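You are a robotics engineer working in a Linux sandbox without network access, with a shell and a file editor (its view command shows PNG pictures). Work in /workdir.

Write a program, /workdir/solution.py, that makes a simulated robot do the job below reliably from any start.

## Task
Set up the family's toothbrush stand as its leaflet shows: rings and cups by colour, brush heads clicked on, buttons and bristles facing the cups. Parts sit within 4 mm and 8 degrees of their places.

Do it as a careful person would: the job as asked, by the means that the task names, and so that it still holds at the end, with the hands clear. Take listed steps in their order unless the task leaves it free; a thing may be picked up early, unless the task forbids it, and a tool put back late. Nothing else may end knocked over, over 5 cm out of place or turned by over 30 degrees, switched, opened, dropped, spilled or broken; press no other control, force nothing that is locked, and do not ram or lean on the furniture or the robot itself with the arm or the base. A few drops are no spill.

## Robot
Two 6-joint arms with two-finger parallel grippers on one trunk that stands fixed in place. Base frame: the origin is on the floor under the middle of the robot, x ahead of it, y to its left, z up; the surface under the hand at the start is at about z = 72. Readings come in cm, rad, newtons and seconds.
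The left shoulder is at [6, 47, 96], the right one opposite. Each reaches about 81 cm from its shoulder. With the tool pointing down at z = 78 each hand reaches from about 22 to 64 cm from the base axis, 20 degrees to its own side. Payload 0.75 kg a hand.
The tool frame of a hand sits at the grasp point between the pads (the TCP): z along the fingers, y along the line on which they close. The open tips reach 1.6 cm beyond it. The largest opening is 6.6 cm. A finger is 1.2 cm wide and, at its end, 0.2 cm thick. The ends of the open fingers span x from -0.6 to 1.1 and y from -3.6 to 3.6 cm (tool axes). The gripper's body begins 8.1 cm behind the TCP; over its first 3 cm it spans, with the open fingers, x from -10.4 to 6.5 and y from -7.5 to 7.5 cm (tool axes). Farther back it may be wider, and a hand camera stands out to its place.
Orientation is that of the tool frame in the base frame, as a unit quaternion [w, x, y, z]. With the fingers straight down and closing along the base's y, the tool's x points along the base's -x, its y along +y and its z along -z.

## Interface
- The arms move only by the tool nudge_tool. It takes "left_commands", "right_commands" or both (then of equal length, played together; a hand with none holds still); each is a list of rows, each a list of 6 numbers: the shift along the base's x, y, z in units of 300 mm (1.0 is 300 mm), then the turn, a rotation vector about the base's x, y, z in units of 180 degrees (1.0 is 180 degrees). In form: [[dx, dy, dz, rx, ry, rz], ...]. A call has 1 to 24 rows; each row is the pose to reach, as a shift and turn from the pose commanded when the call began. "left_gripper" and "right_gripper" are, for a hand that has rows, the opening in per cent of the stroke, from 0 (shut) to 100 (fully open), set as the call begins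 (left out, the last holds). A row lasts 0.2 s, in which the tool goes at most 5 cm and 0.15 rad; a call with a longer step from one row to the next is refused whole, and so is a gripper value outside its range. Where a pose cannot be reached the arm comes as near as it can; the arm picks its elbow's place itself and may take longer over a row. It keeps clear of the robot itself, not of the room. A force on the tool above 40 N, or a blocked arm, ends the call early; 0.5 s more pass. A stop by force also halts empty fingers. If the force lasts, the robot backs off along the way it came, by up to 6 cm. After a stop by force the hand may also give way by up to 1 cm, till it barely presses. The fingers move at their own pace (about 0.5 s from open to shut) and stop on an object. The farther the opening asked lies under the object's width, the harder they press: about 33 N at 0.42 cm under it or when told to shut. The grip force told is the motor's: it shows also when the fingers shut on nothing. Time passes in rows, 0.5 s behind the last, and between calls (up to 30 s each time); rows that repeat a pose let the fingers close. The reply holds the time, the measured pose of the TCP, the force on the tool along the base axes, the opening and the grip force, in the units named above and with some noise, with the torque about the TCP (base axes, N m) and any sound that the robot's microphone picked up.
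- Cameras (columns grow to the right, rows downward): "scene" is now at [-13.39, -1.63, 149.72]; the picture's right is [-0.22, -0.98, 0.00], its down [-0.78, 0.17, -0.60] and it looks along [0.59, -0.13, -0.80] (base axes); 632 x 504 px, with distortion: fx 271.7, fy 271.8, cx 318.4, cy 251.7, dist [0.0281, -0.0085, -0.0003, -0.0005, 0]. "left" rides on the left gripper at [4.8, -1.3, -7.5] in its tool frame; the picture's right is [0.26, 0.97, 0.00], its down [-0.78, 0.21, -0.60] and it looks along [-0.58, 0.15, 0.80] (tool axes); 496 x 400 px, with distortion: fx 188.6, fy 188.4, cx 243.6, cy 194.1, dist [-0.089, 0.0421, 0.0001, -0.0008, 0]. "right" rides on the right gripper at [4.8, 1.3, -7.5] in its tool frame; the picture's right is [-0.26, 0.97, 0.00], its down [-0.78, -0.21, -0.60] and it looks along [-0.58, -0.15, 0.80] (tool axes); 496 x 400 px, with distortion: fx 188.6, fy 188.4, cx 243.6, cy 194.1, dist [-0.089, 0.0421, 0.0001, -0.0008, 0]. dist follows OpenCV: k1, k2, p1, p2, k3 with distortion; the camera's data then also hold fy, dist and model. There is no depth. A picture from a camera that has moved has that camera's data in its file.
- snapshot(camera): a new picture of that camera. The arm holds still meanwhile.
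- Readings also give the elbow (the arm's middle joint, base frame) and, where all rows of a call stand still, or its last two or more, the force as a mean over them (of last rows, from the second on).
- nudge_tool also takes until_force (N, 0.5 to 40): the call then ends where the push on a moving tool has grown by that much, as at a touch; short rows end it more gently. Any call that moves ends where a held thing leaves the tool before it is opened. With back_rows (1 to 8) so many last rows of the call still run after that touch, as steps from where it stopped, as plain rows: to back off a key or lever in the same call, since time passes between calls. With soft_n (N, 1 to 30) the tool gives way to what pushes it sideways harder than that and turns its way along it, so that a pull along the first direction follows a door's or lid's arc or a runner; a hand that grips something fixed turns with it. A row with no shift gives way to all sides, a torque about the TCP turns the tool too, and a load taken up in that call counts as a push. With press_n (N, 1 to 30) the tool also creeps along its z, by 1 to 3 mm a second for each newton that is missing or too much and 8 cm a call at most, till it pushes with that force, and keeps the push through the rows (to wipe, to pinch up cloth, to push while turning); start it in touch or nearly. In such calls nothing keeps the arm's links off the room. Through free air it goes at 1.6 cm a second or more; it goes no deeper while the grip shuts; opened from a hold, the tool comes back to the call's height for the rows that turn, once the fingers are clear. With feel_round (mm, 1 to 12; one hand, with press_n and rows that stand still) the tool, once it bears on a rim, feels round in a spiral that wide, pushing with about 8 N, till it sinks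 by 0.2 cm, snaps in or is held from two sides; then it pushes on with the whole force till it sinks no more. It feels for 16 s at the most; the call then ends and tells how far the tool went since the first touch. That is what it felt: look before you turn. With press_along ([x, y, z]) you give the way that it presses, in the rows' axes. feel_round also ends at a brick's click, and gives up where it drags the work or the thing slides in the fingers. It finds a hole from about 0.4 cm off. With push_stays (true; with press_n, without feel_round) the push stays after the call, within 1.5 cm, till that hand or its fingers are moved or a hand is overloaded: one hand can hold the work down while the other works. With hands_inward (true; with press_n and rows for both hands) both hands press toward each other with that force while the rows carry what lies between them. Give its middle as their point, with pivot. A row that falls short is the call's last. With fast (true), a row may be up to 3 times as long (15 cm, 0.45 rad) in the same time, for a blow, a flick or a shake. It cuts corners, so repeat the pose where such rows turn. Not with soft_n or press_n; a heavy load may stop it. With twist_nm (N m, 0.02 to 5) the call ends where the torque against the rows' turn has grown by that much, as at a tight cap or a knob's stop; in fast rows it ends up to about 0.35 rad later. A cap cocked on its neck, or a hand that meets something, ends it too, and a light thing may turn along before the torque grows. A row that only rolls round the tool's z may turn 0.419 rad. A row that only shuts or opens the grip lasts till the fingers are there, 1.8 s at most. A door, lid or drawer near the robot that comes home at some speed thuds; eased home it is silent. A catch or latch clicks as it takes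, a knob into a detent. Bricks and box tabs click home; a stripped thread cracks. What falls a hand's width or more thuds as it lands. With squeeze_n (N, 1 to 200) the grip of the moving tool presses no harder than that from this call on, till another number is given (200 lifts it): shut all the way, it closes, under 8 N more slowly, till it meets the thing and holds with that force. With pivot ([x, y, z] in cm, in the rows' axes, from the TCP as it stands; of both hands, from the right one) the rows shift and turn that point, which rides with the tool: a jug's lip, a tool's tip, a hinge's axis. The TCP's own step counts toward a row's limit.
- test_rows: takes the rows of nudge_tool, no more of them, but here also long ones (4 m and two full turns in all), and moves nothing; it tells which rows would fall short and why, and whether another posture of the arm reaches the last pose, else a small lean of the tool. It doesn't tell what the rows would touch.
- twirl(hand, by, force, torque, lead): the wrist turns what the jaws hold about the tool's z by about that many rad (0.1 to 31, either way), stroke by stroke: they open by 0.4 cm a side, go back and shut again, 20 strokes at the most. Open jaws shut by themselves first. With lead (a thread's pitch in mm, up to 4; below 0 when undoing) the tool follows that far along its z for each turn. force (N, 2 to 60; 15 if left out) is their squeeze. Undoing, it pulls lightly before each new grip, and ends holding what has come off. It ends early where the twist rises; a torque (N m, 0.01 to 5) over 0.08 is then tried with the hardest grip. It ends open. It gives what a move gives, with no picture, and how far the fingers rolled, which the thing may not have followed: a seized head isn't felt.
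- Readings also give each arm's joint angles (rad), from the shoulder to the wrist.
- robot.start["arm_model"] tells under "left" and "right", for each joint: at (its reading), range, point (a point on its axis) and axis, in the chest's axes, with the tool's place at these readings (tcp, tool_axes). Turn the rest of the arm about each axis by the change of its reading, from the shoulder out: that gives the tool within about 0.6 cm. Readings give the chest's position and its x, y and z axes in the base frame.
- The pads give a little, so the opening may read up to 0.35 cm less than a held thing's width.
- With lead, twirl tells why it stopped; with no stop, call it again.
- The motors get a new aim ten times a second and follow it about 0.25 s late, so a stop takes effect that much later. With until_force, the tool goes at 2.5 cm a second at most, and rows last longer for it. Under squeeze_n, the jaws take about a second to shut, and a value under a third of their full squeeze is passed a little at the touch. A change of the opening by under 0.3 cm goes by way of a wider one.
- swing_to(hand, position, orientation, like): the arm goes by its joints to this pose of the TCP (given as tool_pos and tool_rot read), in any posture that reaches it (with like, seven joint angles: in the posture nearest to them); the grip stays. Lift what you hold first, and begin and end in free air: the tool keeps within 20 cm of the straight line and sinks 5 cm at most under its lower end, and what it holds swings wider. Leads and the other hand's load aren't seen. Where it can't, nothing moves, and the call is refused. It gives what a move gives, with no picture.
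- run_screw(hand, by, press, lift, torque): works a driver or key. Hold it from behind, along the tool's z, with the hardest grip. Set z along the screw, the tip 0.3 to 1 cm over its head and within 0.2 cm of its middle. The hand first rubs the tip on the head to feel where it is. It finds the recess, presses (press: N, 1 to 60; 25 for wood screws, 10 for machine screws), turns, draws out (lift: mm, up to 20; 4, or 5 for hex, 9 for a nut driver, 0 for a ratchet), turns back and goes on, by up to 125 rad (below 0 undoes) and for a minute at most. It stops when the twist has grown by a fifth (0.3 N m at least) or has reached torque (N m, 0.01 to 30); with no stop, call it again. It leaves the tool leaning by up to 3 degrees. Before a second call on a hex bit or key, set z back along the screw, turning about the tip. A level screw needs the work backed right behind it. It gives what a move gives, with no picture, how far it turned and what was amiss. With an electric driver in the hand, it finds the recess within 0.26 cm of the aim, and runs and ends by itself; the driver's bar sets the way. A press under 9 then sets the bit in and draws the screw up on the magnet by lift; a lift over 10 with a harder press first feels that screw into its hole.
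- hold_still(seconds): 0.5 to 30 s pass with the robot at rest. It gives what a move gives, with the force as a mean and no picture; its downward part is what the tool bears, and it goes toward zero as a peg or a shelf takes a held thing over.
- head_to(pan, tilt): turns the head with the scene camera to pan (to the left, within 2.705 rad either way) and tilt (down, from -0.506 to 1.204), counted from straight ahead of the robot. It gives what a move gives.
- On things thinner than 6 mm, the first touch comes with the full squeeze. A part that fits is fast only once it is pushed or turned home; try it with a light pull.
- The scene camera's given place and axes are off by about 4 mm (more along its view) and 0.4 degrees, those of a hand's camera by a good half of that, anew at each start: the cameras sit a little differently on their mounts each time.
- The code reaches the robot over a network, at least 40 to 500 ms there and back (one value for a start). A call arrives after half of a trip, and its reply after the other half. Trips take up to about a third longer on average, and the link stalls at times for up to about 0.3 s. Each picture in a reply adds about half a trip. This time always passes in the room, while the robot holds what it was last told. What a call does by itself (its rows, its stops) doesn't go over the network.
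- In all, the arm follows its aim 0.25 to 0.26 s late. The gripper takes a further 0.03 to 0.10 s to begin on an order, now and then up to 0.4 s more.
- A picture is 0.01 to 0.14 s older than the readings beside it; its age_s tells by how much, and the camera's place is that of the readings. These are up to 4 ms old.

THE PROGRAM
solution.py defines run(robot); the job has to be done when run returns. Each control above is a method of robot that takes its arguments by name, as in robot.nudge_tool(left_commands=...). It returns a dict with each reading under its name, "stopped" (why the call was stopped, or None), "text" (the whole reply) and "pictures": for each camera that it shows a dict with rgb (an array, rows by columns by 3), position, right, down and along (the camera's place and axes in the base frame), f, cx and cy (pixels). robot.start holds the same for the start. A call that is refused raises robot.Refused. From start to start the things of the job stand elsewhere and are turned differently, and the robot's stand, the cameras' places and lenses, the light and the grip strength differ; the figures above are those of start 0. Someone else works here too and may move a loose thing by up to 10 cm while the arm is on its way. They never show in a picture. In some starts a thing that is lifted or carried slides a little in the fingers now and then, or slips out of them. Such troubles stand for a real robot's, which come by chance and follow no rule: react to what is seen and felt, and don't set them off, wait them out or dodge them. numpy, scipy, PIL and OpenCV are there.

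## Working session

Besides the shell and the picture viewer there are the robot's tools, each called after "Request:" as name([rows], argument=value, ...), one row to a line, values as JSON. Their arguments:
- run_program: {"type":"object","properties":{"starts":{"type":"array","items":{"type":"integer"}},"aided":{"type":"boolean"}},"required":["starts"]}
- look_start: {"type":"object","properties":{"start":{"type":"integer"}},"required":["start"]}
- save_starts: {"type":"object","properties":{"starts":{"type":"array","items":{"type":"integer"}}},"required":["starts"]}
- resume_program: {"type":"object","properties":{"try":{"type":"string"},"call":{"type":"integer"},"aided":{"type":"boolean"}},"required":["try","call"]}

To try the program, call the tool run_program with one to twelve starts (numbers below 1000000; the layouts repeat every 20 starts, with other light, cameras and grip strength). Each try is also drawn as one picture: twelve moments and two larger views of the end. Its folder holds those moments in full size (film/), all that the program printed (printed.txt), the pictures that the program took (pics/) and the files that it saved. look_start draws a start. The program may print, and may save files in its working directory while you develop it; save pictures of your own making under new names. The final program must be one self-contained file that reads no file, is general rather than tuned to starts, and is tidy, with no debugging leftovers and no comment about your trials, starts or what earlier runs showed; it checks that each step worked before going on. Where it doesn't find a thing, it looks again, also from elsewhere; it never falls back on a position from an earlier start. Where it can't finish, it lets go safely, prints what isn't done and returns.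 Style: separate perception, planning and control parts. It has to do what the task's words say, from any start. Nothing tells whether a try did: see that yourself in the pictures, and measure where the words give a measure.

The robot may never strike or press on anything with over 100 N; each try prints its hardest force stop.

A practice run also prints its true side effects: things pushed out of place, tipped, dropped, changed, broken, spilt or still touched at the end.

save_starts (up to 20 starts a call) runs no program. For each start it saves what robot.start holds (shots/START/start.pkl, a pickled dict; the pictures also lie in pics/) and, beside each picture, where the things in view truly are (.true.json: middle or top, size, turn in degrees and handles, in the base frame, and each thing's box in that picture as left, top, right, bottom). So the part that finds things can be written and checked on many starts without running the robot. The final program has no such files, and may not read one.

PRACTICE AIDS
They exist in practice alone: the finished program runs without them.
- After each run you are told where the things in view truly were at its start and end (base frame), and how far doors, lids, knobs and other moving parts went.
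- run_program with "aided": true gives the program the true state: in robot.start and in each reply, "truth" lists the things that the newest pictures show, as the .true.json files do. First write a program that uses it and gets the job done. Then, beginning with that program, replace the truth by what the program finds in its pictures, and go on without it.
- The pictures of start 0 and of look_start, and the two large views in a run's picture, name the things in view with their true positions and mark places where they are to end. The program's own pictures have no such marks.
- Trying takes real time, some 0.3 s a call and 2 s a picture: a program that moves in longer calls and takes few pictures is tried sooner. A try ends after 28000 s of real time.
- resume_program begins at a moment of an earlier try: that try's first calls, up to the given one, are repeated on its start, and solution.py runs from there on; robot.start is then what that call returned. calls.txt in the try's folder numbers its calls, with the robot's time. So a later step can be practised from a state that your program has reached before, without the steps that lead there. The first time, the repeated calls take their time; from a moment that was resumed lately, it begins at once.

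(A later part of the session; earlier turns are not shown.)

```bash
cd /workdir; cat src/c_camera.py src/d_fit.py
```

```text
# ======================================================================================
# Perception: cameras and their calibration
# ======================================================================================

TINTS = ("unseen",) + COLOURS + ("orange", "wood", "pale", "mat", "other")


def sample(image, pixels, method=cv2.INTER_LINEAR):
    grid = np.asarray(pixels, np.float32)
    flat = grid.reshape(-1, 2)
    padded = np.zeros((len(flat) // 512 + 1, 512, 2), np.float32)
    padded.reshape(-1, 2)[:len(flat)] = flat
    values = cv2.remap(image, padded, None, method, borderMode=cv2.BORDER_REPLICATE)
    return values.reshape(padded.size // 2, -1)[:len(flat)].reshape(grid.shape[:-1] + image.shape[2:])


def given_pose(picture):
    axes = np.array([picture["right"], picture["down"], picture["along"]], float).T
    return make_pose(picture["position"], Rotation.from_matrix(axes).as_matrix())


class Eye:
    """A camera and the errors of its given pose: its seat and, on an arm, the joints' zeros and the base's place."""

    def __init__(self, picture, model=None, tool=None):
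        self.model, self.gain = model, np.ones(3)
        self.mount = inverse(tool) @ given_pose(picture) if model else None
        self.spread = np.repeat([0.15, 0.004, 0.04, 0.04, 0.4] if model else [0.4, 0.007], 3)
        self.correct(np.zeros(len(self.spread)))

    def correct(self, errors):
        self.errors, self.zeros = errors, errors[6:12]
        self.chain = self.model.moved(errors[12:]) if self.model else None
        self.seat = self.mount @ twist(errors[:6]) if self.model else None


class View:
    """One picture, with its lens model and its corrected pose."""

    def __init__(self, picture, eye, joints=None, opening=None):
        self.rgb = np.ascontiguousarray(picture["rgb"], np.uint8)
        self.eye, self.opening, self.given = eye, opening, given_pose(picture)
        self.focal = picture["f"]
        self.matrix = np.array([[picture["f"], 0, picture["cx"]],
                                [0, picture.get("fy", picture["f"]), picture["cy"]], [0, 0, 1.0]])
        self.distortion = np.array(picture.get("dist", np.zeros(5)), float)
        self.joints = eye.model.refine(self.given @ inverse(eye.mount), joints) if eye.model else None
        self.features, self.screens = None, []
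        self.doubt = 0.03 if eye.chain else 0.15
        self.update()

    def update(self):
        eye = self.eye
        if eye.chain:
            self.tool = eye.chain.forward(self.joints + eye.zeros)
            self.pose = self.tool @ eye.seat
        else:
            self.pose = self.given @ twist(eye.errors)
        self.position = self.pose[:3, 3]

    def moved(self, shift, doubt):
        view = copy.copy(self)
        view.pose, view.position, view.doubt = shifted(self.pose, shift), self.position + shift, doubt
        return view

    def sensitivity(self):
        """How the camera shifts and turns with each of its eye's errors."""
        seat = np.kron(np.eye(2), self.pose[:3, :3])
        if not self.eye.chain:
            return seat
        return np.hstack([seat, self.eye.chain.jacobian(self.joints + self.eye.zeros, self.position), np.eye(6, 3)])

    def project(self, points):
        """Pixels of points; those behind or far beside the camera land outside the picture."""
        local = (np.asarray(points) - self.position) @ self.pose[:3, :3]
        depth = np.maximum(local[..., 2], 1e-3)
        x, y = np.clip(local[..., 0] / depth, -3, 3), np.clip(local[..., 1] / depth, -3, 3)
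        k1, k2, p1, p2, k3 = self.distortion
        r2 = x * x + y * y
        near = np.minimum(r2, 3.5)
        gain = 1 + near * (k1 + near * (k2 + near * k3))
        u = x * gain + 2 * p1 * x * y + p2 * (r2 + 2 * x * x)
        v = y * gain + p1 * (r2 + 2 * y * y) + 2 * p2 * x * y
        return np.stack([self.matrix[0, 0] * u + self.matrix[0, 2], self.matrix[1, 1] * v + self.matrix[1, 2]], -1)

    def local_rays(self, pixels):
        pixels = np.asarray(pixels, float).reshape(-1, 1, 2)
        flat = cv2.undistortPointsIter(pixels, self.matrix, self.distortion, None, None, (3, 25, 1e-8))
        return unit(np.c_[flat.reshape(-1, 2), np.ones(len(pixels))])

    def rays(self, pixels):
        return self.local_rays(pixels) @ self.pose[:3, :3].T

    def on_level(self, pixels, z):
        rays = self.rays(pixels)
        return self.position + rays * ((z - self.position[2]) / np.minimum(rays[:, 2:], -1e-3))

    def shows(self, pixels):
        """Which pixels lie in the picture and clear of the camera's own fingers."""
        height, width = self.rgb.shape[:2]
        u, v = np.rint(pixels[..., 0]).astype(int), np.rint(pixels[..., 1]).astype(int)
        inside = (u >= 2) & (v >= 2) & (u < width - 2) & (v < height - 2)
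        return inside & ~self.blocked[np.clip(v, 0, height - 1), np.clip(u, 0, width - 1)]

    def sees(self, points, screens=()):
        seen = self.shows(self.project(points))
        for screen in self.screens + list(screens):
            if seen.any():
                seen[seen] = ~screen.hides(points[seen], self.position)
        return seen

    @cached_property
    def balanced(self):
        return self.rgb * self.eye.gain.astype(np.float32)

    @cached_property
    def tints(self):
        """For each pixel, its index in TINTS."""
        smooth = cv2.GaussianBlur(self.balanced, (0, 0), 0.6)
        hue, saturation, value = cv2.split(cv2.cvtColor(smooth / 255, cv2.COLOR_RGB2HSV))
        warm = smooth[..., 0] > 0.95 * smooth[..., 2]
        rules = {"unseen": self.blocked | (value < 0.13),
                 "blue": (hue > 195) & (hue < 240) & (saturation > 0.26),
                 "pink": ((hue > 305) | (hue < 10)) & (saturation > 0.2),
                 "green": (hue > 90) & (hue < 170) & (saturation > 0.22),
                 "yellow": (hue < 68) & ((hue > 39) & (saturation > 0.4) | (hue > 34) & (saturation > 0.72)),
                 "orange": (hue < 32) & (saturation > 0.62),
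                 "wood": (hue > 18) & (hue < 50) & (saturation > np.where(value > 0.72, 0.17, 0.27)),
                 "pale": (saturation < 0.27) & (value > 0.36) & (warm | (value > 0.66)),
                 "mat": (saturation < 0.18) & (value > 0.28) & ~warm,
                 "other": np.ones_like(warm)}
        tints = np.select([rules[name] for name in TINTS], range(len(TINTS))).astype(np.uint8)
        tints[[0, -1]] = tints[:, [0, -1]] = 0
        return tints

    def tints_at(self, points):
        return sample(self.tints, self.project(points), cv2.INTER_NEAREST)

    @cached_property
    def blocked(self):
        mask = np.zeros(self.rgb.shape[:2], np.uint8)
        if self.eye.chain:
            for corners in Hand.fingers(self.opening):
                wires = [np.linspace(a, b, 8) for a, b in itertools.combinations(corners, 2)]
                local = apply(inverse(self.eye.seat), np.vstack(wires))
                local = local[local[:, 2] > 0.3 * np.linalg.norm(local, axis=1)]
                if len(local) > 2:
                    hull = cv2.convexHull((local[:, :2] / local[:, 2:]).astype(np.float32))[:, 0]
                    rim = np.linspace(hull, np.roll(hull, -1, axis=0), 6, axis=1).reshape(-1, 2)
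                    pixels = self.project(apply(self.pose, np.c_[rim, np.ones(len(rim))]))
                    cv2.fillPoly(mask, [np.rint(pixels).astype(np.int32)], 1)
        return cv2.dilate(mask, np.ones((5, 5))) > 0

    @cached_property
    def gradients(self):
        smooth = cv2.GaussianBlur(self.rgb.astype(np.float32), (0, 0), 0.5)
        return [cv2.Scharr(smooth, cv2.CV_32F, dx, 1 - dx, scale=1 / 32) for dx in (1, 0)]


class Calibration:
    """Finds the eyes' errors from features that several pictures share."""

    def __init__(self, eyes):
        self.eyes = list(eyes)
        self.views, self.pairs = [], []
        self.sift = cv2.SIFT_create(nfeatures=900, contrastThreshold=0.012)

    def add(self, view, partners=None):
        gray = cv2.cvtColor(view.rgb, cv2.COLOR_RGB2GRAY)
        mask = cv2.erode((~view.blocked).astype(np.uint8), np.ones((9, 9))) if view.eye.chain else None
        keys, words = self.sift.detectAndCompute(gray, mask)
        if words is None or len(keys) < 10:
            return
        rays = view.local_rays(np.array([k.pt for k in keys]) - 0.25)
        noise = np.maximum(1.0, np.array([k.size for k in keys]) / 4) * 0.3 / view.focal * np.sqrt(rays[:, 2] ** 3)
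        view.features = rays, np.sqrt(words / words.sum(axis=1, keepdims=True)), noise
        alike = sorted(self.views, key=lambda v: -v.pose[:3, 2] @ view.pose[:3, 2]
                       + np.linalg.norm(v.position - view.position) / 60)
        for other in alike[:partners]:
            if np.linalg.norm(other.position - view.position) > 2.5:
                self.match(view, other)
        self.views.append(view)

    def match(self, a, b):
        likeness = a.features[1] @ b.features[1].T
        rows, best = np.arange(len(likeness)), likeness.argmax(axis=1)
        mutual = likeness.argmax(axis=0)[best] == rows
        first = 1.0001 - likeness[rows, best]
        likeness[rows, best] = 0
        good = mutual & (first < 0.6 * (1.0001 - likeness.max(axis=1)))
        i, j = rows[good], best[good]
        if len(i) >= 12:
            self.pairs.append((a, b, a.features[0][i], b.features[0][j], np.hypot(a.features[2][i], b.features[2][j])))

    def solve(self, slack=60.0):
        """Makes matched rays meet; slack is the first tolerance, in units of the features' noise."""
        ends = np.cumsum([len(e.errors) for e in self.eyes])
        part = {e: slice(end - len(e.errors), end) for e, end in zip(self.eyes, ends)}
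        prior = np.concatenate([e.spread for e in self.eyes]) ** -2.0
        for step in range(int(np.log(slack) / np.log(1.3)) + 6):
            scale = max(1.5, slack / 1.3 ** step)
            errors = np.concatenate([e.errors for e in self.eyes])
            hessian, gradient, agreeing = np.diag(prior), prior * errors, dict.fromkeys(self.eyes, 0)
            moves = {v: v.sensitivity() for v in self.views}
            for a, b, rays_a, rays_b, noise in self.pairs:
                ra, rb, base = rays_a @ a.pose[:3, :3].T, rays_b @ b.pose[:3, :3].T, b.position - a.position
                normal_a, normal_b, cross = np.cross(base, ra), np.cross(rb, base), np.cross(ra, rb)
                norm = np.sqrt((normal_a ** 2 + normal_b ** 2).sum(axis=1) / 2 + 0.01 * base @ base) * noise
                miss = cross @ base / norm
                rows = np.zeros((len(miss), len(errors)))
                along = cross - np.outer(cross @ base, base) / (base @ base)
                rows[:, part[a.eye]] += np.c_[-along, np.cross(ra, normal_b)] @ moves[a]
                rows[:, part[b.eye]] += np.c_[along, np.cross(rb, normal_a)] @ moves[b]
                rows /= norm[:, None]
                weight = 0.3 / (1 + (miss / scale) ** 2) ** 2 / max(1.0, scale / 4) ** 2
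                hessian += rows.T @ (rows * weight[:, None])
                gradient += rows.T @ (miss * weight)
                for eye in {a.eye, b.eye}:
                    agreeing[eye] += int((np.abs(miss) < 2).sum())
            errors -= np.linalg.solve(hessian, gradient)
            for eye in self.eyes:
                eye.correct(errors[part[eye]].copy())
            for view in self.views:
                view.update()
        return agreeing


# ======================================================================================
# Perception: fitting a shape's edges to pictures
# ======================================================================================

def freedom(shift, turn, axes=np.eye(3)):
    """The expected shifts and turns along and about three axes, as columns of six numbers."""
    columns = np.kron(np.eye(2), axes) * np.r_[np.broadcast_to(shift, 3), np.broadcast_to(turn, 3)]
    return columns[:, np.abs(columns).sum(axis=0) > 0]


class Traces:
    """The picture edges found across each edge point of a shape, in one view."""

    STEP = 0.5

    def __init__(self, view, shape, pose, pivot, columns, reach, screens):
        points, tangents = shape.edges(apply(inverse(pose), view.position))
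        points, tangents = apply(pose, points), tangents @ pose[:3, :3].T
        seen = view.sees(points, screens)
        points, tangents = points[seen], tangents[seen]
        self.view, self.count, self.pixels = view, len(points), view.project(points)
        if self.count < 6:
            return
        along = unit(view.project(points + 0.01 * tangents) - self.pixels)
        self.normals = along[:, ::-1] * [1, -1]
        slope = np.stack([((view.project(points + 0.01 * axis) - self.pixels) * self.normals).sum(axis=1) / 0.01
                          for axis in np.eye(3)], -1)
        spoke = points - pose[:3, 3]
        spoke -= 0.9 * np.outer(spoke @ pose[:3, 2] - getattr(shape, "height", 0) / 2, pose[:3, 2])
        outward = np.sign((slope * spoke).sum(axis=1))
        self.rows = np.c_[slope, np.cross(points - pivot, slope)] @ columns
        self.nuisance = np.c_[slope * view.doubt, outward * 0.2]
        reach = np.clip(reach * np.median(np.linalg.norm(self.rows, axis=1)), 2, 40)
        self.offsets = np.arange(-int(reach / self.STEP) - 1, int(reach / self.STEP) + 2) * self.STEP
        spots = self.pixels[:, None] + self.normals[:, None] * self.offsets[:, None]
        gx, gy = (sample(g, spots, cv2.INTER_CUBIC) for g in view.gradients)
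        across = np.linalg.norm(gx * self.normals[:, :1, None] + gy * self.normals[:, 1:, None], axis=2)
        slant = np.linalg.norm(gx * along[:, :1, None] + gy * along[:, 1:, None], axis=2)
        left, mid, right = across[:, :-2], across[:, 1:-1], across[:, 2:]
        peak = (mid >= left) & (mid > right) & view.shows(spots[:, 1:-1])
        clean = np.maximum(mid - 1.2 * slant[:, 1:-1] - 1.5, 0) * peak
        self.strength = clean / (clean + 5)
        self.places = self.offsets[1:-1] + self.STEP * (right - left) / np.maximum(2 * (2 * mid - left - right), 1e-6) * peak

    def table(self, width):
        """For each point and each offset, how well a picture edge lies there."""
        table = self.strength.copy()
        for k in range(1, min(int(2.5 * width / self.STEP) + 1, table.shape[1])):
            fall = np.exp(-0.5 * (k * self.STEP / width) ** 2)
            table[:, k:] = np.maximum(table[:, k:], self.strength[:, :-k] * fall)
            table[:, :-k] = np.maximum(table[:, :-k], self.strength[:, k:] * fall)
        return np.pad(table, ((0, 0), (1, 1)))

    def score(self, table, trials):
        index = np.clip(np.rint((trials @ self.rows.T - self.offsets[0]) / self.STEP), 0, table.shape[1] - 1)
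        return table[np.arange(self.count), index.astype(int)].sum(axis=1)

    def nearest(self, expected, width):
        """The edge that best answers each point: its offset and its weight."""
        merit = self.strength * np.exp(-0.5 * ((self.places - expected[:, None]) / width) ** 2)
        best = (np.arange(self.count), merit.argmax(axis=1))
        return self.places[best], merit[best]


class Fit:
    """Moves a shape, within its freedom, till its edges lie on those in the views."""

    def __init__(self, shape, pose, views, columns, pivot=None, screens=(), search=True):
        self.pose, self.support, self.count, self.slips = pose, 0.0, 0, {}
        self.covariance = columns @ columns.T
        pivot = apply(pose, shape.middle) if pivot is None else np.asarray(pivot)
        value = np.zeros(columns.shape[1])
        for reach in ((2.5, 0.6) if search else ()) + (0, 0, 0):
            traces = [Traces(v, shape, self.pose, pivot + columns[:3] @ value, columns, reach, screens) for v in views]
            self.traces = [t for t in traces if t.count >= 6]
            if not self.traces:
                self.pose, self.support, self.count, self.slips = pose, 0.0, 0, {}
                return
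            value = value + (self.search(value, reach / 2.5) if reach else self.settle(value))
            move = columns @ value
            self.pose = make_pose(pivot + move[:3], rotation(move[3:])) @ make_pose(-pivot) @ pose
        self.covariance = columns @ np.linalg.inv(self.hessian) @ columns.T

    @property
    def spread(self):
        return np.sqrt(np.linalg.eigvalsh(self.covariance[:3, :3])[-1])

    def aligned(self, view):
        """The view, shifted so that the shape lies just where the view shows it."""
        return view.moved(-self.slips[view], 0.02) if view in self.slips else view

    def search(self, value, size):
        """Random trials round the best few so far, in ever closer rounds."""
        chance = np.random.default_rng(0)
        best = np.zeros((1, len(value)))
        scale = np.median(np.concatenate([np.linalg.norm(t.rows, axis=1) for t in self.traces]))
        sway = np.sqrt(np.mean(np.vstack([t.rows for t in self.traces]) ** 2, axis=0))
        for share in (1.2, 0.4, 0.2, 0.1, 0.05):
            width = float(np.clip(0.2 * share * size * scale, 0.6, 2.0))
            steps = np.minimum(size, share * size * scale / np.maximum(sway, 1e-6)) if share < 1 else share * size
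            trials = np.repeat(best, 500 // len(best) * (3 if share > 1 else 1), axis=0)
            trials = np.vstack([best, trials + chance.normal(size=trials.shape) * steps])
            merit = sum(t.score(t.table(width), trials) for t in self.traces) / sum(t.count for t in self.traces)
            merit -= 0.008 * ((trials + value) ** 2).sum(axis=1)
            best = trials[np.argsort(-merit)[:12]]
        return best[0]

    def settle(self, value):
        """Weighted least squares; each view may be off as a whole by its doubt."""
        step, slips = np.zeros(len(value)), [np.zeros(4) for _ in self.traces]
        for width in (1.3, 0.9, 0.7):
            hessian, gradient, parts, self.merits = np.eye(len(value)), -value.copy(), [], []
            for trace, slip in zip(self.traces, slips):
                place, weight = trace.nearest(trace.rows @ step + trace.nuisance @ slip, width)
                self.merits.append(weight)
                weight = weight / 0.6 ** 2
                own = np.linalg.inv(np.eye(4) + trace.nuisance.T @ (trace.nuisance * weight[:, None]))
                shared = trace.rows.T @ (trace.nuisance * weight[:, None])
                pull = trace.nuisance.T @ (place * weight)
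                hessian += trace.rows.T @ (trace.rows * weight[:, None]) - shared @ own @ shared.T
                gradient += trace.rows.T @ (place * weight) - shared @ own @ pull
                parts.append((own, shared, pull))
            step = np.linalg.solve(hessian, gradient)
            slips = [own @ (pull - shared.T @ step) for own, shared, pull in parts]
        self.hessian, self.count = hessian, sum(t.count for t in self.traces)
        self.support = float(np.concatenate(self.merits).mean())
        self.slips = {t.view: slip[:3] * t.view.doubt for t, slip in zip(self.traces, slips)}
        return step


def turn_to_mark(shape, pose, views, screens=(), reach=np.pi):
    """Turns a pose about its axis till the shape's mark lies as in the views; also gives how well it does."""
    mark, back, patches = shape.mark, inverse(pose), []
    across, upward = (np.arange(-half, half + 0.01, 0.08) for half in mark.window[:2])
    for view in views:
        eye = apply(back, view.position)
        side = unit(np.cross(UP, eye - mark.middle))
        rise = np.cross(unit(eye - mark.middle), side)
        points = mark.middle + across[:, None] * side + upward[:, None, None] * rise
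        points = points + np.cross(side, UP) * mark.window[2]
        seen = view.sees(apply(pose, points).reshape(-1, 3), screens).reshape(points.shape[:2])
        if seen.mean() > 0.5:
            pixel = np.linalg.norm(eye - mark.middle) / view.focal
            tone = np.clip(mark.tone(sample(view.balanced, view.project(apply(pose, points)))), 0, 1)
            patches.append((eye, points, tone, seen / (pixel + 0.05) ** 2, 0.6 * pixel / 0.08))

    def merit(angle):
        turn, shared, own = rotation(UP * angle), 0.0, 1e-9
        for eye, points, tone, weight, blur in patches:
            paint = cv2.GaussianBlur(mark.seen(eye @ turn, points @ turn).astype(np.float32), (0, 0), blur)
            shared, own = shared + (2 * paint * tone * weight).sum(), own + ((paint ** 2 + tone ** 2) * weight).sum()
        return shared / own

    coarse = max(np.arange(-reach, reach + 0.01, rad(10)), key=merit)
    angles = coarse + rad(np.arange(-12, 13, 2))
    merits = np.array([merit(angle) for angle in angles])
    weights = np.maximum(merits - merits.max() + 0.02, 0)
    return pose @ upright((0, 0, 0), angles @ weights / weights.sum()), merits.max()
```

```bash
cd /workdir; cat src/e_find.py; cat dev/dbg.py dev/rec.py
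```

```text
# ======================================================================================
# Perception: finding the stand and the parts
# ======================================================================================

def balance_colours(views):
    """Sets each eye's gain so that the tray's grey mat looks the same to all."""
    middle = np.array([(x, y, 72.5) for x in range(32, 52) for y in range(-18, 19)], float)
    for eye in {view.eye for view in views}:
        rgb = np.vstack([sample(v.rgb, v.project(middle[v.sees(middle)])) for v in views if v.eye is eye]).astype(float)
        grey = rgb[(rgb[:, 0] < 1.08 * rgb[:, 2]) & (np.ptp(rgb, axis=1) < 0.25 * rgb[:, 1]) & (rgb[:, 1] > 55)]
        if len(grey) > 50:
            darker = grey[grey[:, 1] < 1.25 * np.percentile(grey[:, 1], 35)]
            eye.gain = np.array([108, 113, 118]) / darker[:, 1].mean() / np.median(darker / darker[:, 1:2], axis=0)


def resting(shape, turn):
    """The pose in which a shape, turned about so, rests on the level z = 0 with its middle over the origin."""
    across = np.cross(UP, turn[:, 2])
    turns = [rotation(across * pitch) @ turn for pitch in rad(np.arange(-8, 9))]
    turn = min(turns, key=lambda t: t[2] @ shape.middle - (shape.cloud @ t[2]).min())
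    return make_pose(np.r_[-turn[:2] @ shape.middle, -(shape.cloud @ turn[2]).min()], turn)


def contrast(within, round_about):
    return within / within.sum() - round_about / round_about.sum()


class Votes:
    """For each cell of a grid over the table, the share of the views that see each tint there."""

    CELL = 0.45

    def __init__(self, views, floor, layers):
        """floor gives the height of the lowest layer at the grid's points."""
        x, y = np.meshgrid(np.arange(18, 82, self.CELL), np.arange(-58, 54, self.CELL), indexing="ij")
        self.base = np.stack([x, y, 0 * x], -1)
        self.base[..., 2] = floor(self.base)
        self.cells = self.base + UP * self.CELL * np.arange(layers)[:, None, None, None]
        counts = np.zeros((len(TINTS),) + self.cells.shape[:3], np.uint8)
        for view in views:
            tints = np.array([view.tints_at(layer) for layer in self.cells])
            for index, count in enumerate(counts):
                count += tints == index
        self.seen = len(views) - counts[0]
        self.shares = {name: count / (self.seen + np.float32(0.7)) for name, count in zip(TINTS, counts)}

    def match(self, tint, kernel):
        return sum(cv2.filter2D(layer, -1, weights, borderType=cv2.BORDER_CONSTANT)
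                   for layer, weights in zip(self.shares[tint], kernel) if weights.any())

    def offsets(self, reach, layers):
        steps = np.arange(-int(reach / self.CELL), int(reach / self.CELL) + 1) * self.CELL
        z, x, y = np.meshgrid(np.arange(layers) * self.CELL, steps, steps, indexing="ij")
        return np.stack([x, y, z], -1)

    def candidates(self, shape, tint, poses, count):
        """The best places for a shape that is of the tint within and of other tints round about."""
        scores = []
        for pose in poses:
            local = apply(inverse(pose), self.offsets(shape.extent + 1.5, len(self.cells)) + UP * self.CELL)
            distance = shape.distance(local)
            within = (distance < 0.02) & (local[..., 2] > shape.plain[0]) & (local[..., 2] < shape.plain[1])
            round_about = (distance > 0.45) & (distance < 1.2)
            if shape is RING and pose[2, 2] > 0.9:
                within &= distance > -0.6
                round_about[2:] = False
            scores.append(self.match(tint, contrast(within, round_about)))
        best, which = np.max(scores, axis=0), np.argmax(scores, axis=0)
        peaks = np.argwhere(best >= cv2.dilate(best, np.ones((7, 7))))
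        peaks = sorted(map(tuple, peaks), key=lambda cell: -best[cell])[:count]
        return [(best[cell], shifted(poses[which[cell]], self.base[cell] - UP * self.CELL)) for cell in peaks]

    def forget(self, part):
        near = np.linalg.norm(self.base[..., :2] - part.middle[:2], axis=-1) < part.shape.extent + 1
        cells = np.zeros(self.seen.shape, bool)
        cells[:, near] = part.distance(self.cells[:, near]) < 0.6
        self.shares[part.colour][cells] = 0

    def clutter(self, world):
        """Points on what else stands about: holders on the tray, cloths beside it and the leaflet behind it."""
        inside, local = world.inside_tray(self.base), apply(inverse(world.stand), self.base)
        holders = (self.shares["wood"][1] > 0.5) & (inside > 1.2) & ~np.isfinite(STAND.top(local, 1.0))
        cloths = (sum(self.shares[tint][2] for tint in COLOURS) > 0.72) & (inside < -1)
        leaflet = (self.shares["pale"][1] > 0.7) & (inside < -2) & (local[..., 0] > 5) & (np.abs(local[..., 1]) < 20)
        for part in world.known():
            cloths &= part.distance(self.cells[2]) > 2
            leaflet &= part.distance(self.cells[1]) > 1.5
        leaflet = cv2.morphologyEx(leaflet.astype(np.uint8), cv2.MORPH_OPEN, np.ones((1, 9))) > 0
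        leaflet &= ~np.roll(leaflet, 1, axis=0)
        lean = UP + 0.2 * world.stand[:3, 0]
        points = np.vstack([self.cells[1][holders], self.cells[5][cloths]] + [self.base[leaflet] + lean * z for z in range(22)])
        return points[np.unique(np.floor(points / 0.9), axis=0, return_index=True)[1]]


def find_stand(world, views):
    """Finds the stand by its rows of coloured labels and socket rims, and then the tray's outline."""
    votes = Votes(views, lambda points: 71.0, 15)
    x, y, _ = np.moveaxis(votes.offsets(3.5, 1)[0], -1, 0)
    label, rim, marks = np.maximum(np.abs(x) - 0.6, np.abs(y) - 2.2), np.abs(np.hypot(x, y) - 1.77) - 0.2, []
    for colour, place in zip(COLOURS, STAND.PLACES):
        for edge, ahead, lift in ((label, STAND.LABELS, 0), (rim, 0, 2)):
            kernel = contrast(edge < 0, (edge > 0.4) & (edge < 1))
            answer = [cv2.filter2D(layer, -1, kernel) for layer in votes.shares[colour][lift:lift + 13]]
            marks.append((np.array([ahead, place, 0]), np.sqrt(np.maximum(answer, 0))))
    best = (0, None)
    for yaw in rad(np.arange(-36, 37, 2)):
        score = np.mean([np.roll(answer, np.rint(-rotation(UP * yaw) @ spot / votes.CELL).astype(int)[:2], axis=(1, 2))
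                         for spot, answer in marks], axis=0)
        cell = np.unravel_index(score.argmax(), score.shape)
        if score[cell] > best[0]:
            best = score[cell], upright(votes.cells[cell] - UP * STAND.DECK, yaw)
    fit = Fit(STAND, best[1], views, freedom(0.3, (0, 0, 0.025))) if best[0] > 0.2 else None
    print("stand", best[0], fit and fit.support)  #DBG
    if not fit or fit.support < 0.3:
        raise Trouble("the stand wasn't found")
    world.stand = fit.pose
    votes = Votes(views, lambda points: world.stand[2, 3] + STAND.TRAY, 1)
    mat = (votes.shares["mat"][0] > 0.3) | np.isfinite(STAND.top(apply(inverse(world.stand), votes.base)))
    mat = cv2.morphologyEx(mat.astype(np.uint8), cv2.MORPH_OPEN, np.ones((5, 5)))
    _, regions, sizes, _ = cv2.connectedComponentsWithStats(mat)
    local = apply(inverse(world.stand), votes.base[regions == 1 + sizes[1:, cv2.CC_STAT_AREA].argmax()])
    low, high = np.percentile(local, [0.3, 99.7], axis=0)
    world.tray, world.tray_size = world.stand @ make_pose((low + high) / 2), (high - low)[:2] / 2 + 0.9


def best_views(views, pose, shape, screens, count=7):
    points = apply(pose, shape.cloud[::max(1, len(shape.cloud) // 20)])
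    worth = [v.sees(points, screens).mean() * v.focal / np.linalg.norm(v.position - points.mean(axis=0)) for v in views]
    return [views[i] for i in np.argsort(worth)[::-1][:count] if worth[i] > 0]


def screens_near(world, pose, *but):
    return [world] + [p for p in world.known(*but) if np.linalg.norm((p.middle - pose[:3, 3])[:2]) < 16]


def locate(world, part, pose, views, doubt=0.3):
    """Fits a part that rests about at pose.  The fit's mark tells how well its front was seen."""
    shape, screens = part.shape, screens_near(world, pose, part)
    views = best_views(views, pose, shape, screens)
    if shape is RING:
        flat = lean_of(pose) < 0.06 and abs(world.inside_tray(pose[:3, 3])) > 1.5
        columns = freedom((doubt, doubt, 0.06 if flat else doubt), np.array([1, 1, 0]) * (0.01 if flat else 0.6 * doubt), pose[:3, :3])
    elif lean_of(pose) < 0.06:
        columns = freedom((doubt, doubt, 0.06), (0.008, 0.008, 0.8 * doubt * (shape is TUBE)))
    else:
        columns = freedom(doubt, 0.3 * doubt * np.array([1, 1, 2 * (shape is TUBE)]), pose[:3, :3])
    fit = Fit(shape, pose, views, columns, screens=screens)
    fit.mark = 0
    if shape.mark and fit.count:
        turned, fit.mark = turn_to_mark(shape, fit.pose, [fit.aligned(view) for view in views], screens)
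        if fit.mark > 0.3:
            fit.pose = turned
    return fit


def locate_held(part, tool, views, screens, doubt=0.35):
    """Fits a part between the fingers, where it may have slid along the pads or swung about their axis."""
    columns = freedom((doubt, 0.08, doubt), (0.012, 0.35 * doubt, 0.012), tool[:3, :3])
    if part.shape is TUBE:
        columns = np.c_[columns, np.r_[0, 0, 0, 0.1 * part.pose[:3, 2]]]
    return Fit(part.shape, part.pose, views, columns, pivot=apply(tool, (0.3, 0, 0.6)), screens=screens)


def locate_goal(world, part, views, screens):
    """Where the part's place is by these views, and the views aligned on what bears it."""
    if part.shape in (RING, HEAD):
        handle = world.seated(HANDLE, part.place)
        others = [s for s in screens if s is not handle]
        fit = Fit(HANDLE, handle.pose, views, freedom(0.25, (0.008, 0.008, 0)), screens=others)
        goal = world.goal(part.shape, part.place, fit.pose)
    else:
        pivot = world.goal(part.shape, part.place)[:3, 3]
        fit = Fit(STAND, world.stand, views, freedom(0.25, (0, 0, 0.006)), pivot=pivot, screens=screens)
        goal = world.goal(part.shape, part.place, fit.pose)
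    print("   goal fit %.2f n %d spread %.2f" % (fit.support, fit.count, fit.spread), (goal - world.goal(part.shape, part.place))[:3, 3].round(2), [s.round(2) for s in fit.slips.values()])  #DBG
    if fit.support < 0.3:
        raise Trouble(f"the place of the {part} isn't seen")
    return goal, [fit.aligned(view) for view in views]


def find_parts(world, views):
    """Looks for every part whose pose isn't known, standing or else lying, and notes what else is about."""
    votes = Votes(views, lambda points: world.ground(points) + Votes.CELL, 34)
    for part in world.known():
        votes.forget(part)
    for lying, shape in itertools.product((False, True), (CUP, TUBE, HANDLE, HEAD, RING)):
        if lying:
            poses = [resting(shape, rotation(UP * rad(yaw)) @ rotation([0, np.pi / 2, 0])) for yaw in range(0, 360, 15)]
        else:
            poses = [upright((0, 0, 0), rad(yaw)) for yaw in (range(0, 180, 20) if shape is TUBE else [0])]
        for part in world.parts:
            if part.shape is shape and part.pose is None:
                for score, pose in votes.candidates(shape, part.colour, poses, 10 if lying else 5):
                    fit = locate(world, part, pose, views) if score > 0.15 else None
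                    if fit: print("  cand", part, lying, "%.2f sup %.2f mark %.2f n %d" % (score, fit.support, fit.mark, fit.count), fit.pose[:3, 3].round(1))  #DBG
                    if fit and fit.support > 0.45 and all(p.distance(apply(fit.pose, shape.middle)) > 0 for p in world.known()):
                        part.pose = fit.pose
                        votes.forget(part)
                        break
    world.clutter = votes.clutter(world)


DEBUG = {}
real_print = print


def print(*args):
    with open("log.txt", "a") as file:
        real_print(*args, file=file)


def angles(T):
    return 'h%.0f t%.0f%s' % (np.degrees(np.arctan2(-T[0, 1], T[1, 1])), np.degrees(np.arccos(-T[2, 2])), 'F' if T[2, 0] > .05 else '')


def dump(job, tag):
    import pickle
    w = job.world
    DEBUG.setdefault("dumps", []).append(dict(tag=tag, call=len(DEBUG["recorder"].log), stand=w.stand, tray=w.tray, tray_size=w.tray_size, clutter=w.clutter,
        parts=[(p.pose, p.place, p.seated) for p in w.parts], eyes=[(e.errors, e.gain) for e in [a.eye for a in job.arms] + [job.rig.head]], bias=[a.bias for a in job.arms]))
    pickle.dump(DEBUG["dumps"], open("dumps.pkl", "wb"))


class Recorder:
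    def __init__(self, robot):
        self.robot, self.start, self.Refused, self.log = robot, robot.start, robot.Refused, [("start", {}, self.strip(robot.start))]

    def strip(self, reply):
        return {k: ({c: {**p, "rgb": cv2.imencode(".png", p["rgb"], [cv2.IMWRITE_PNG_COMPRESSION, 1])[1]} for c, p in v.items()} if k == "pictures" else v) for k, v in reply.items()}

    def __getattr__(self, name):
        def call(**args):
            try:
                reply = getattr(self.robot, name)(**args)
            except self.Refused as error:
                self.log.append((name, args, str(error)))
                raise
            self.log.append((name, args, self.strip(reply)))
            return reply
        return call


real_run = run


def run(robot):
    import pickle, traceback
    recorder = Recorder(robot)
    DEBUG["recorder"] = recorder
    try:
        real_run(recorder)
    except Exception:
        print(traceback.format_exc())
    pickle.dump(recorder.log, open("log.pkl", "wb"))
```

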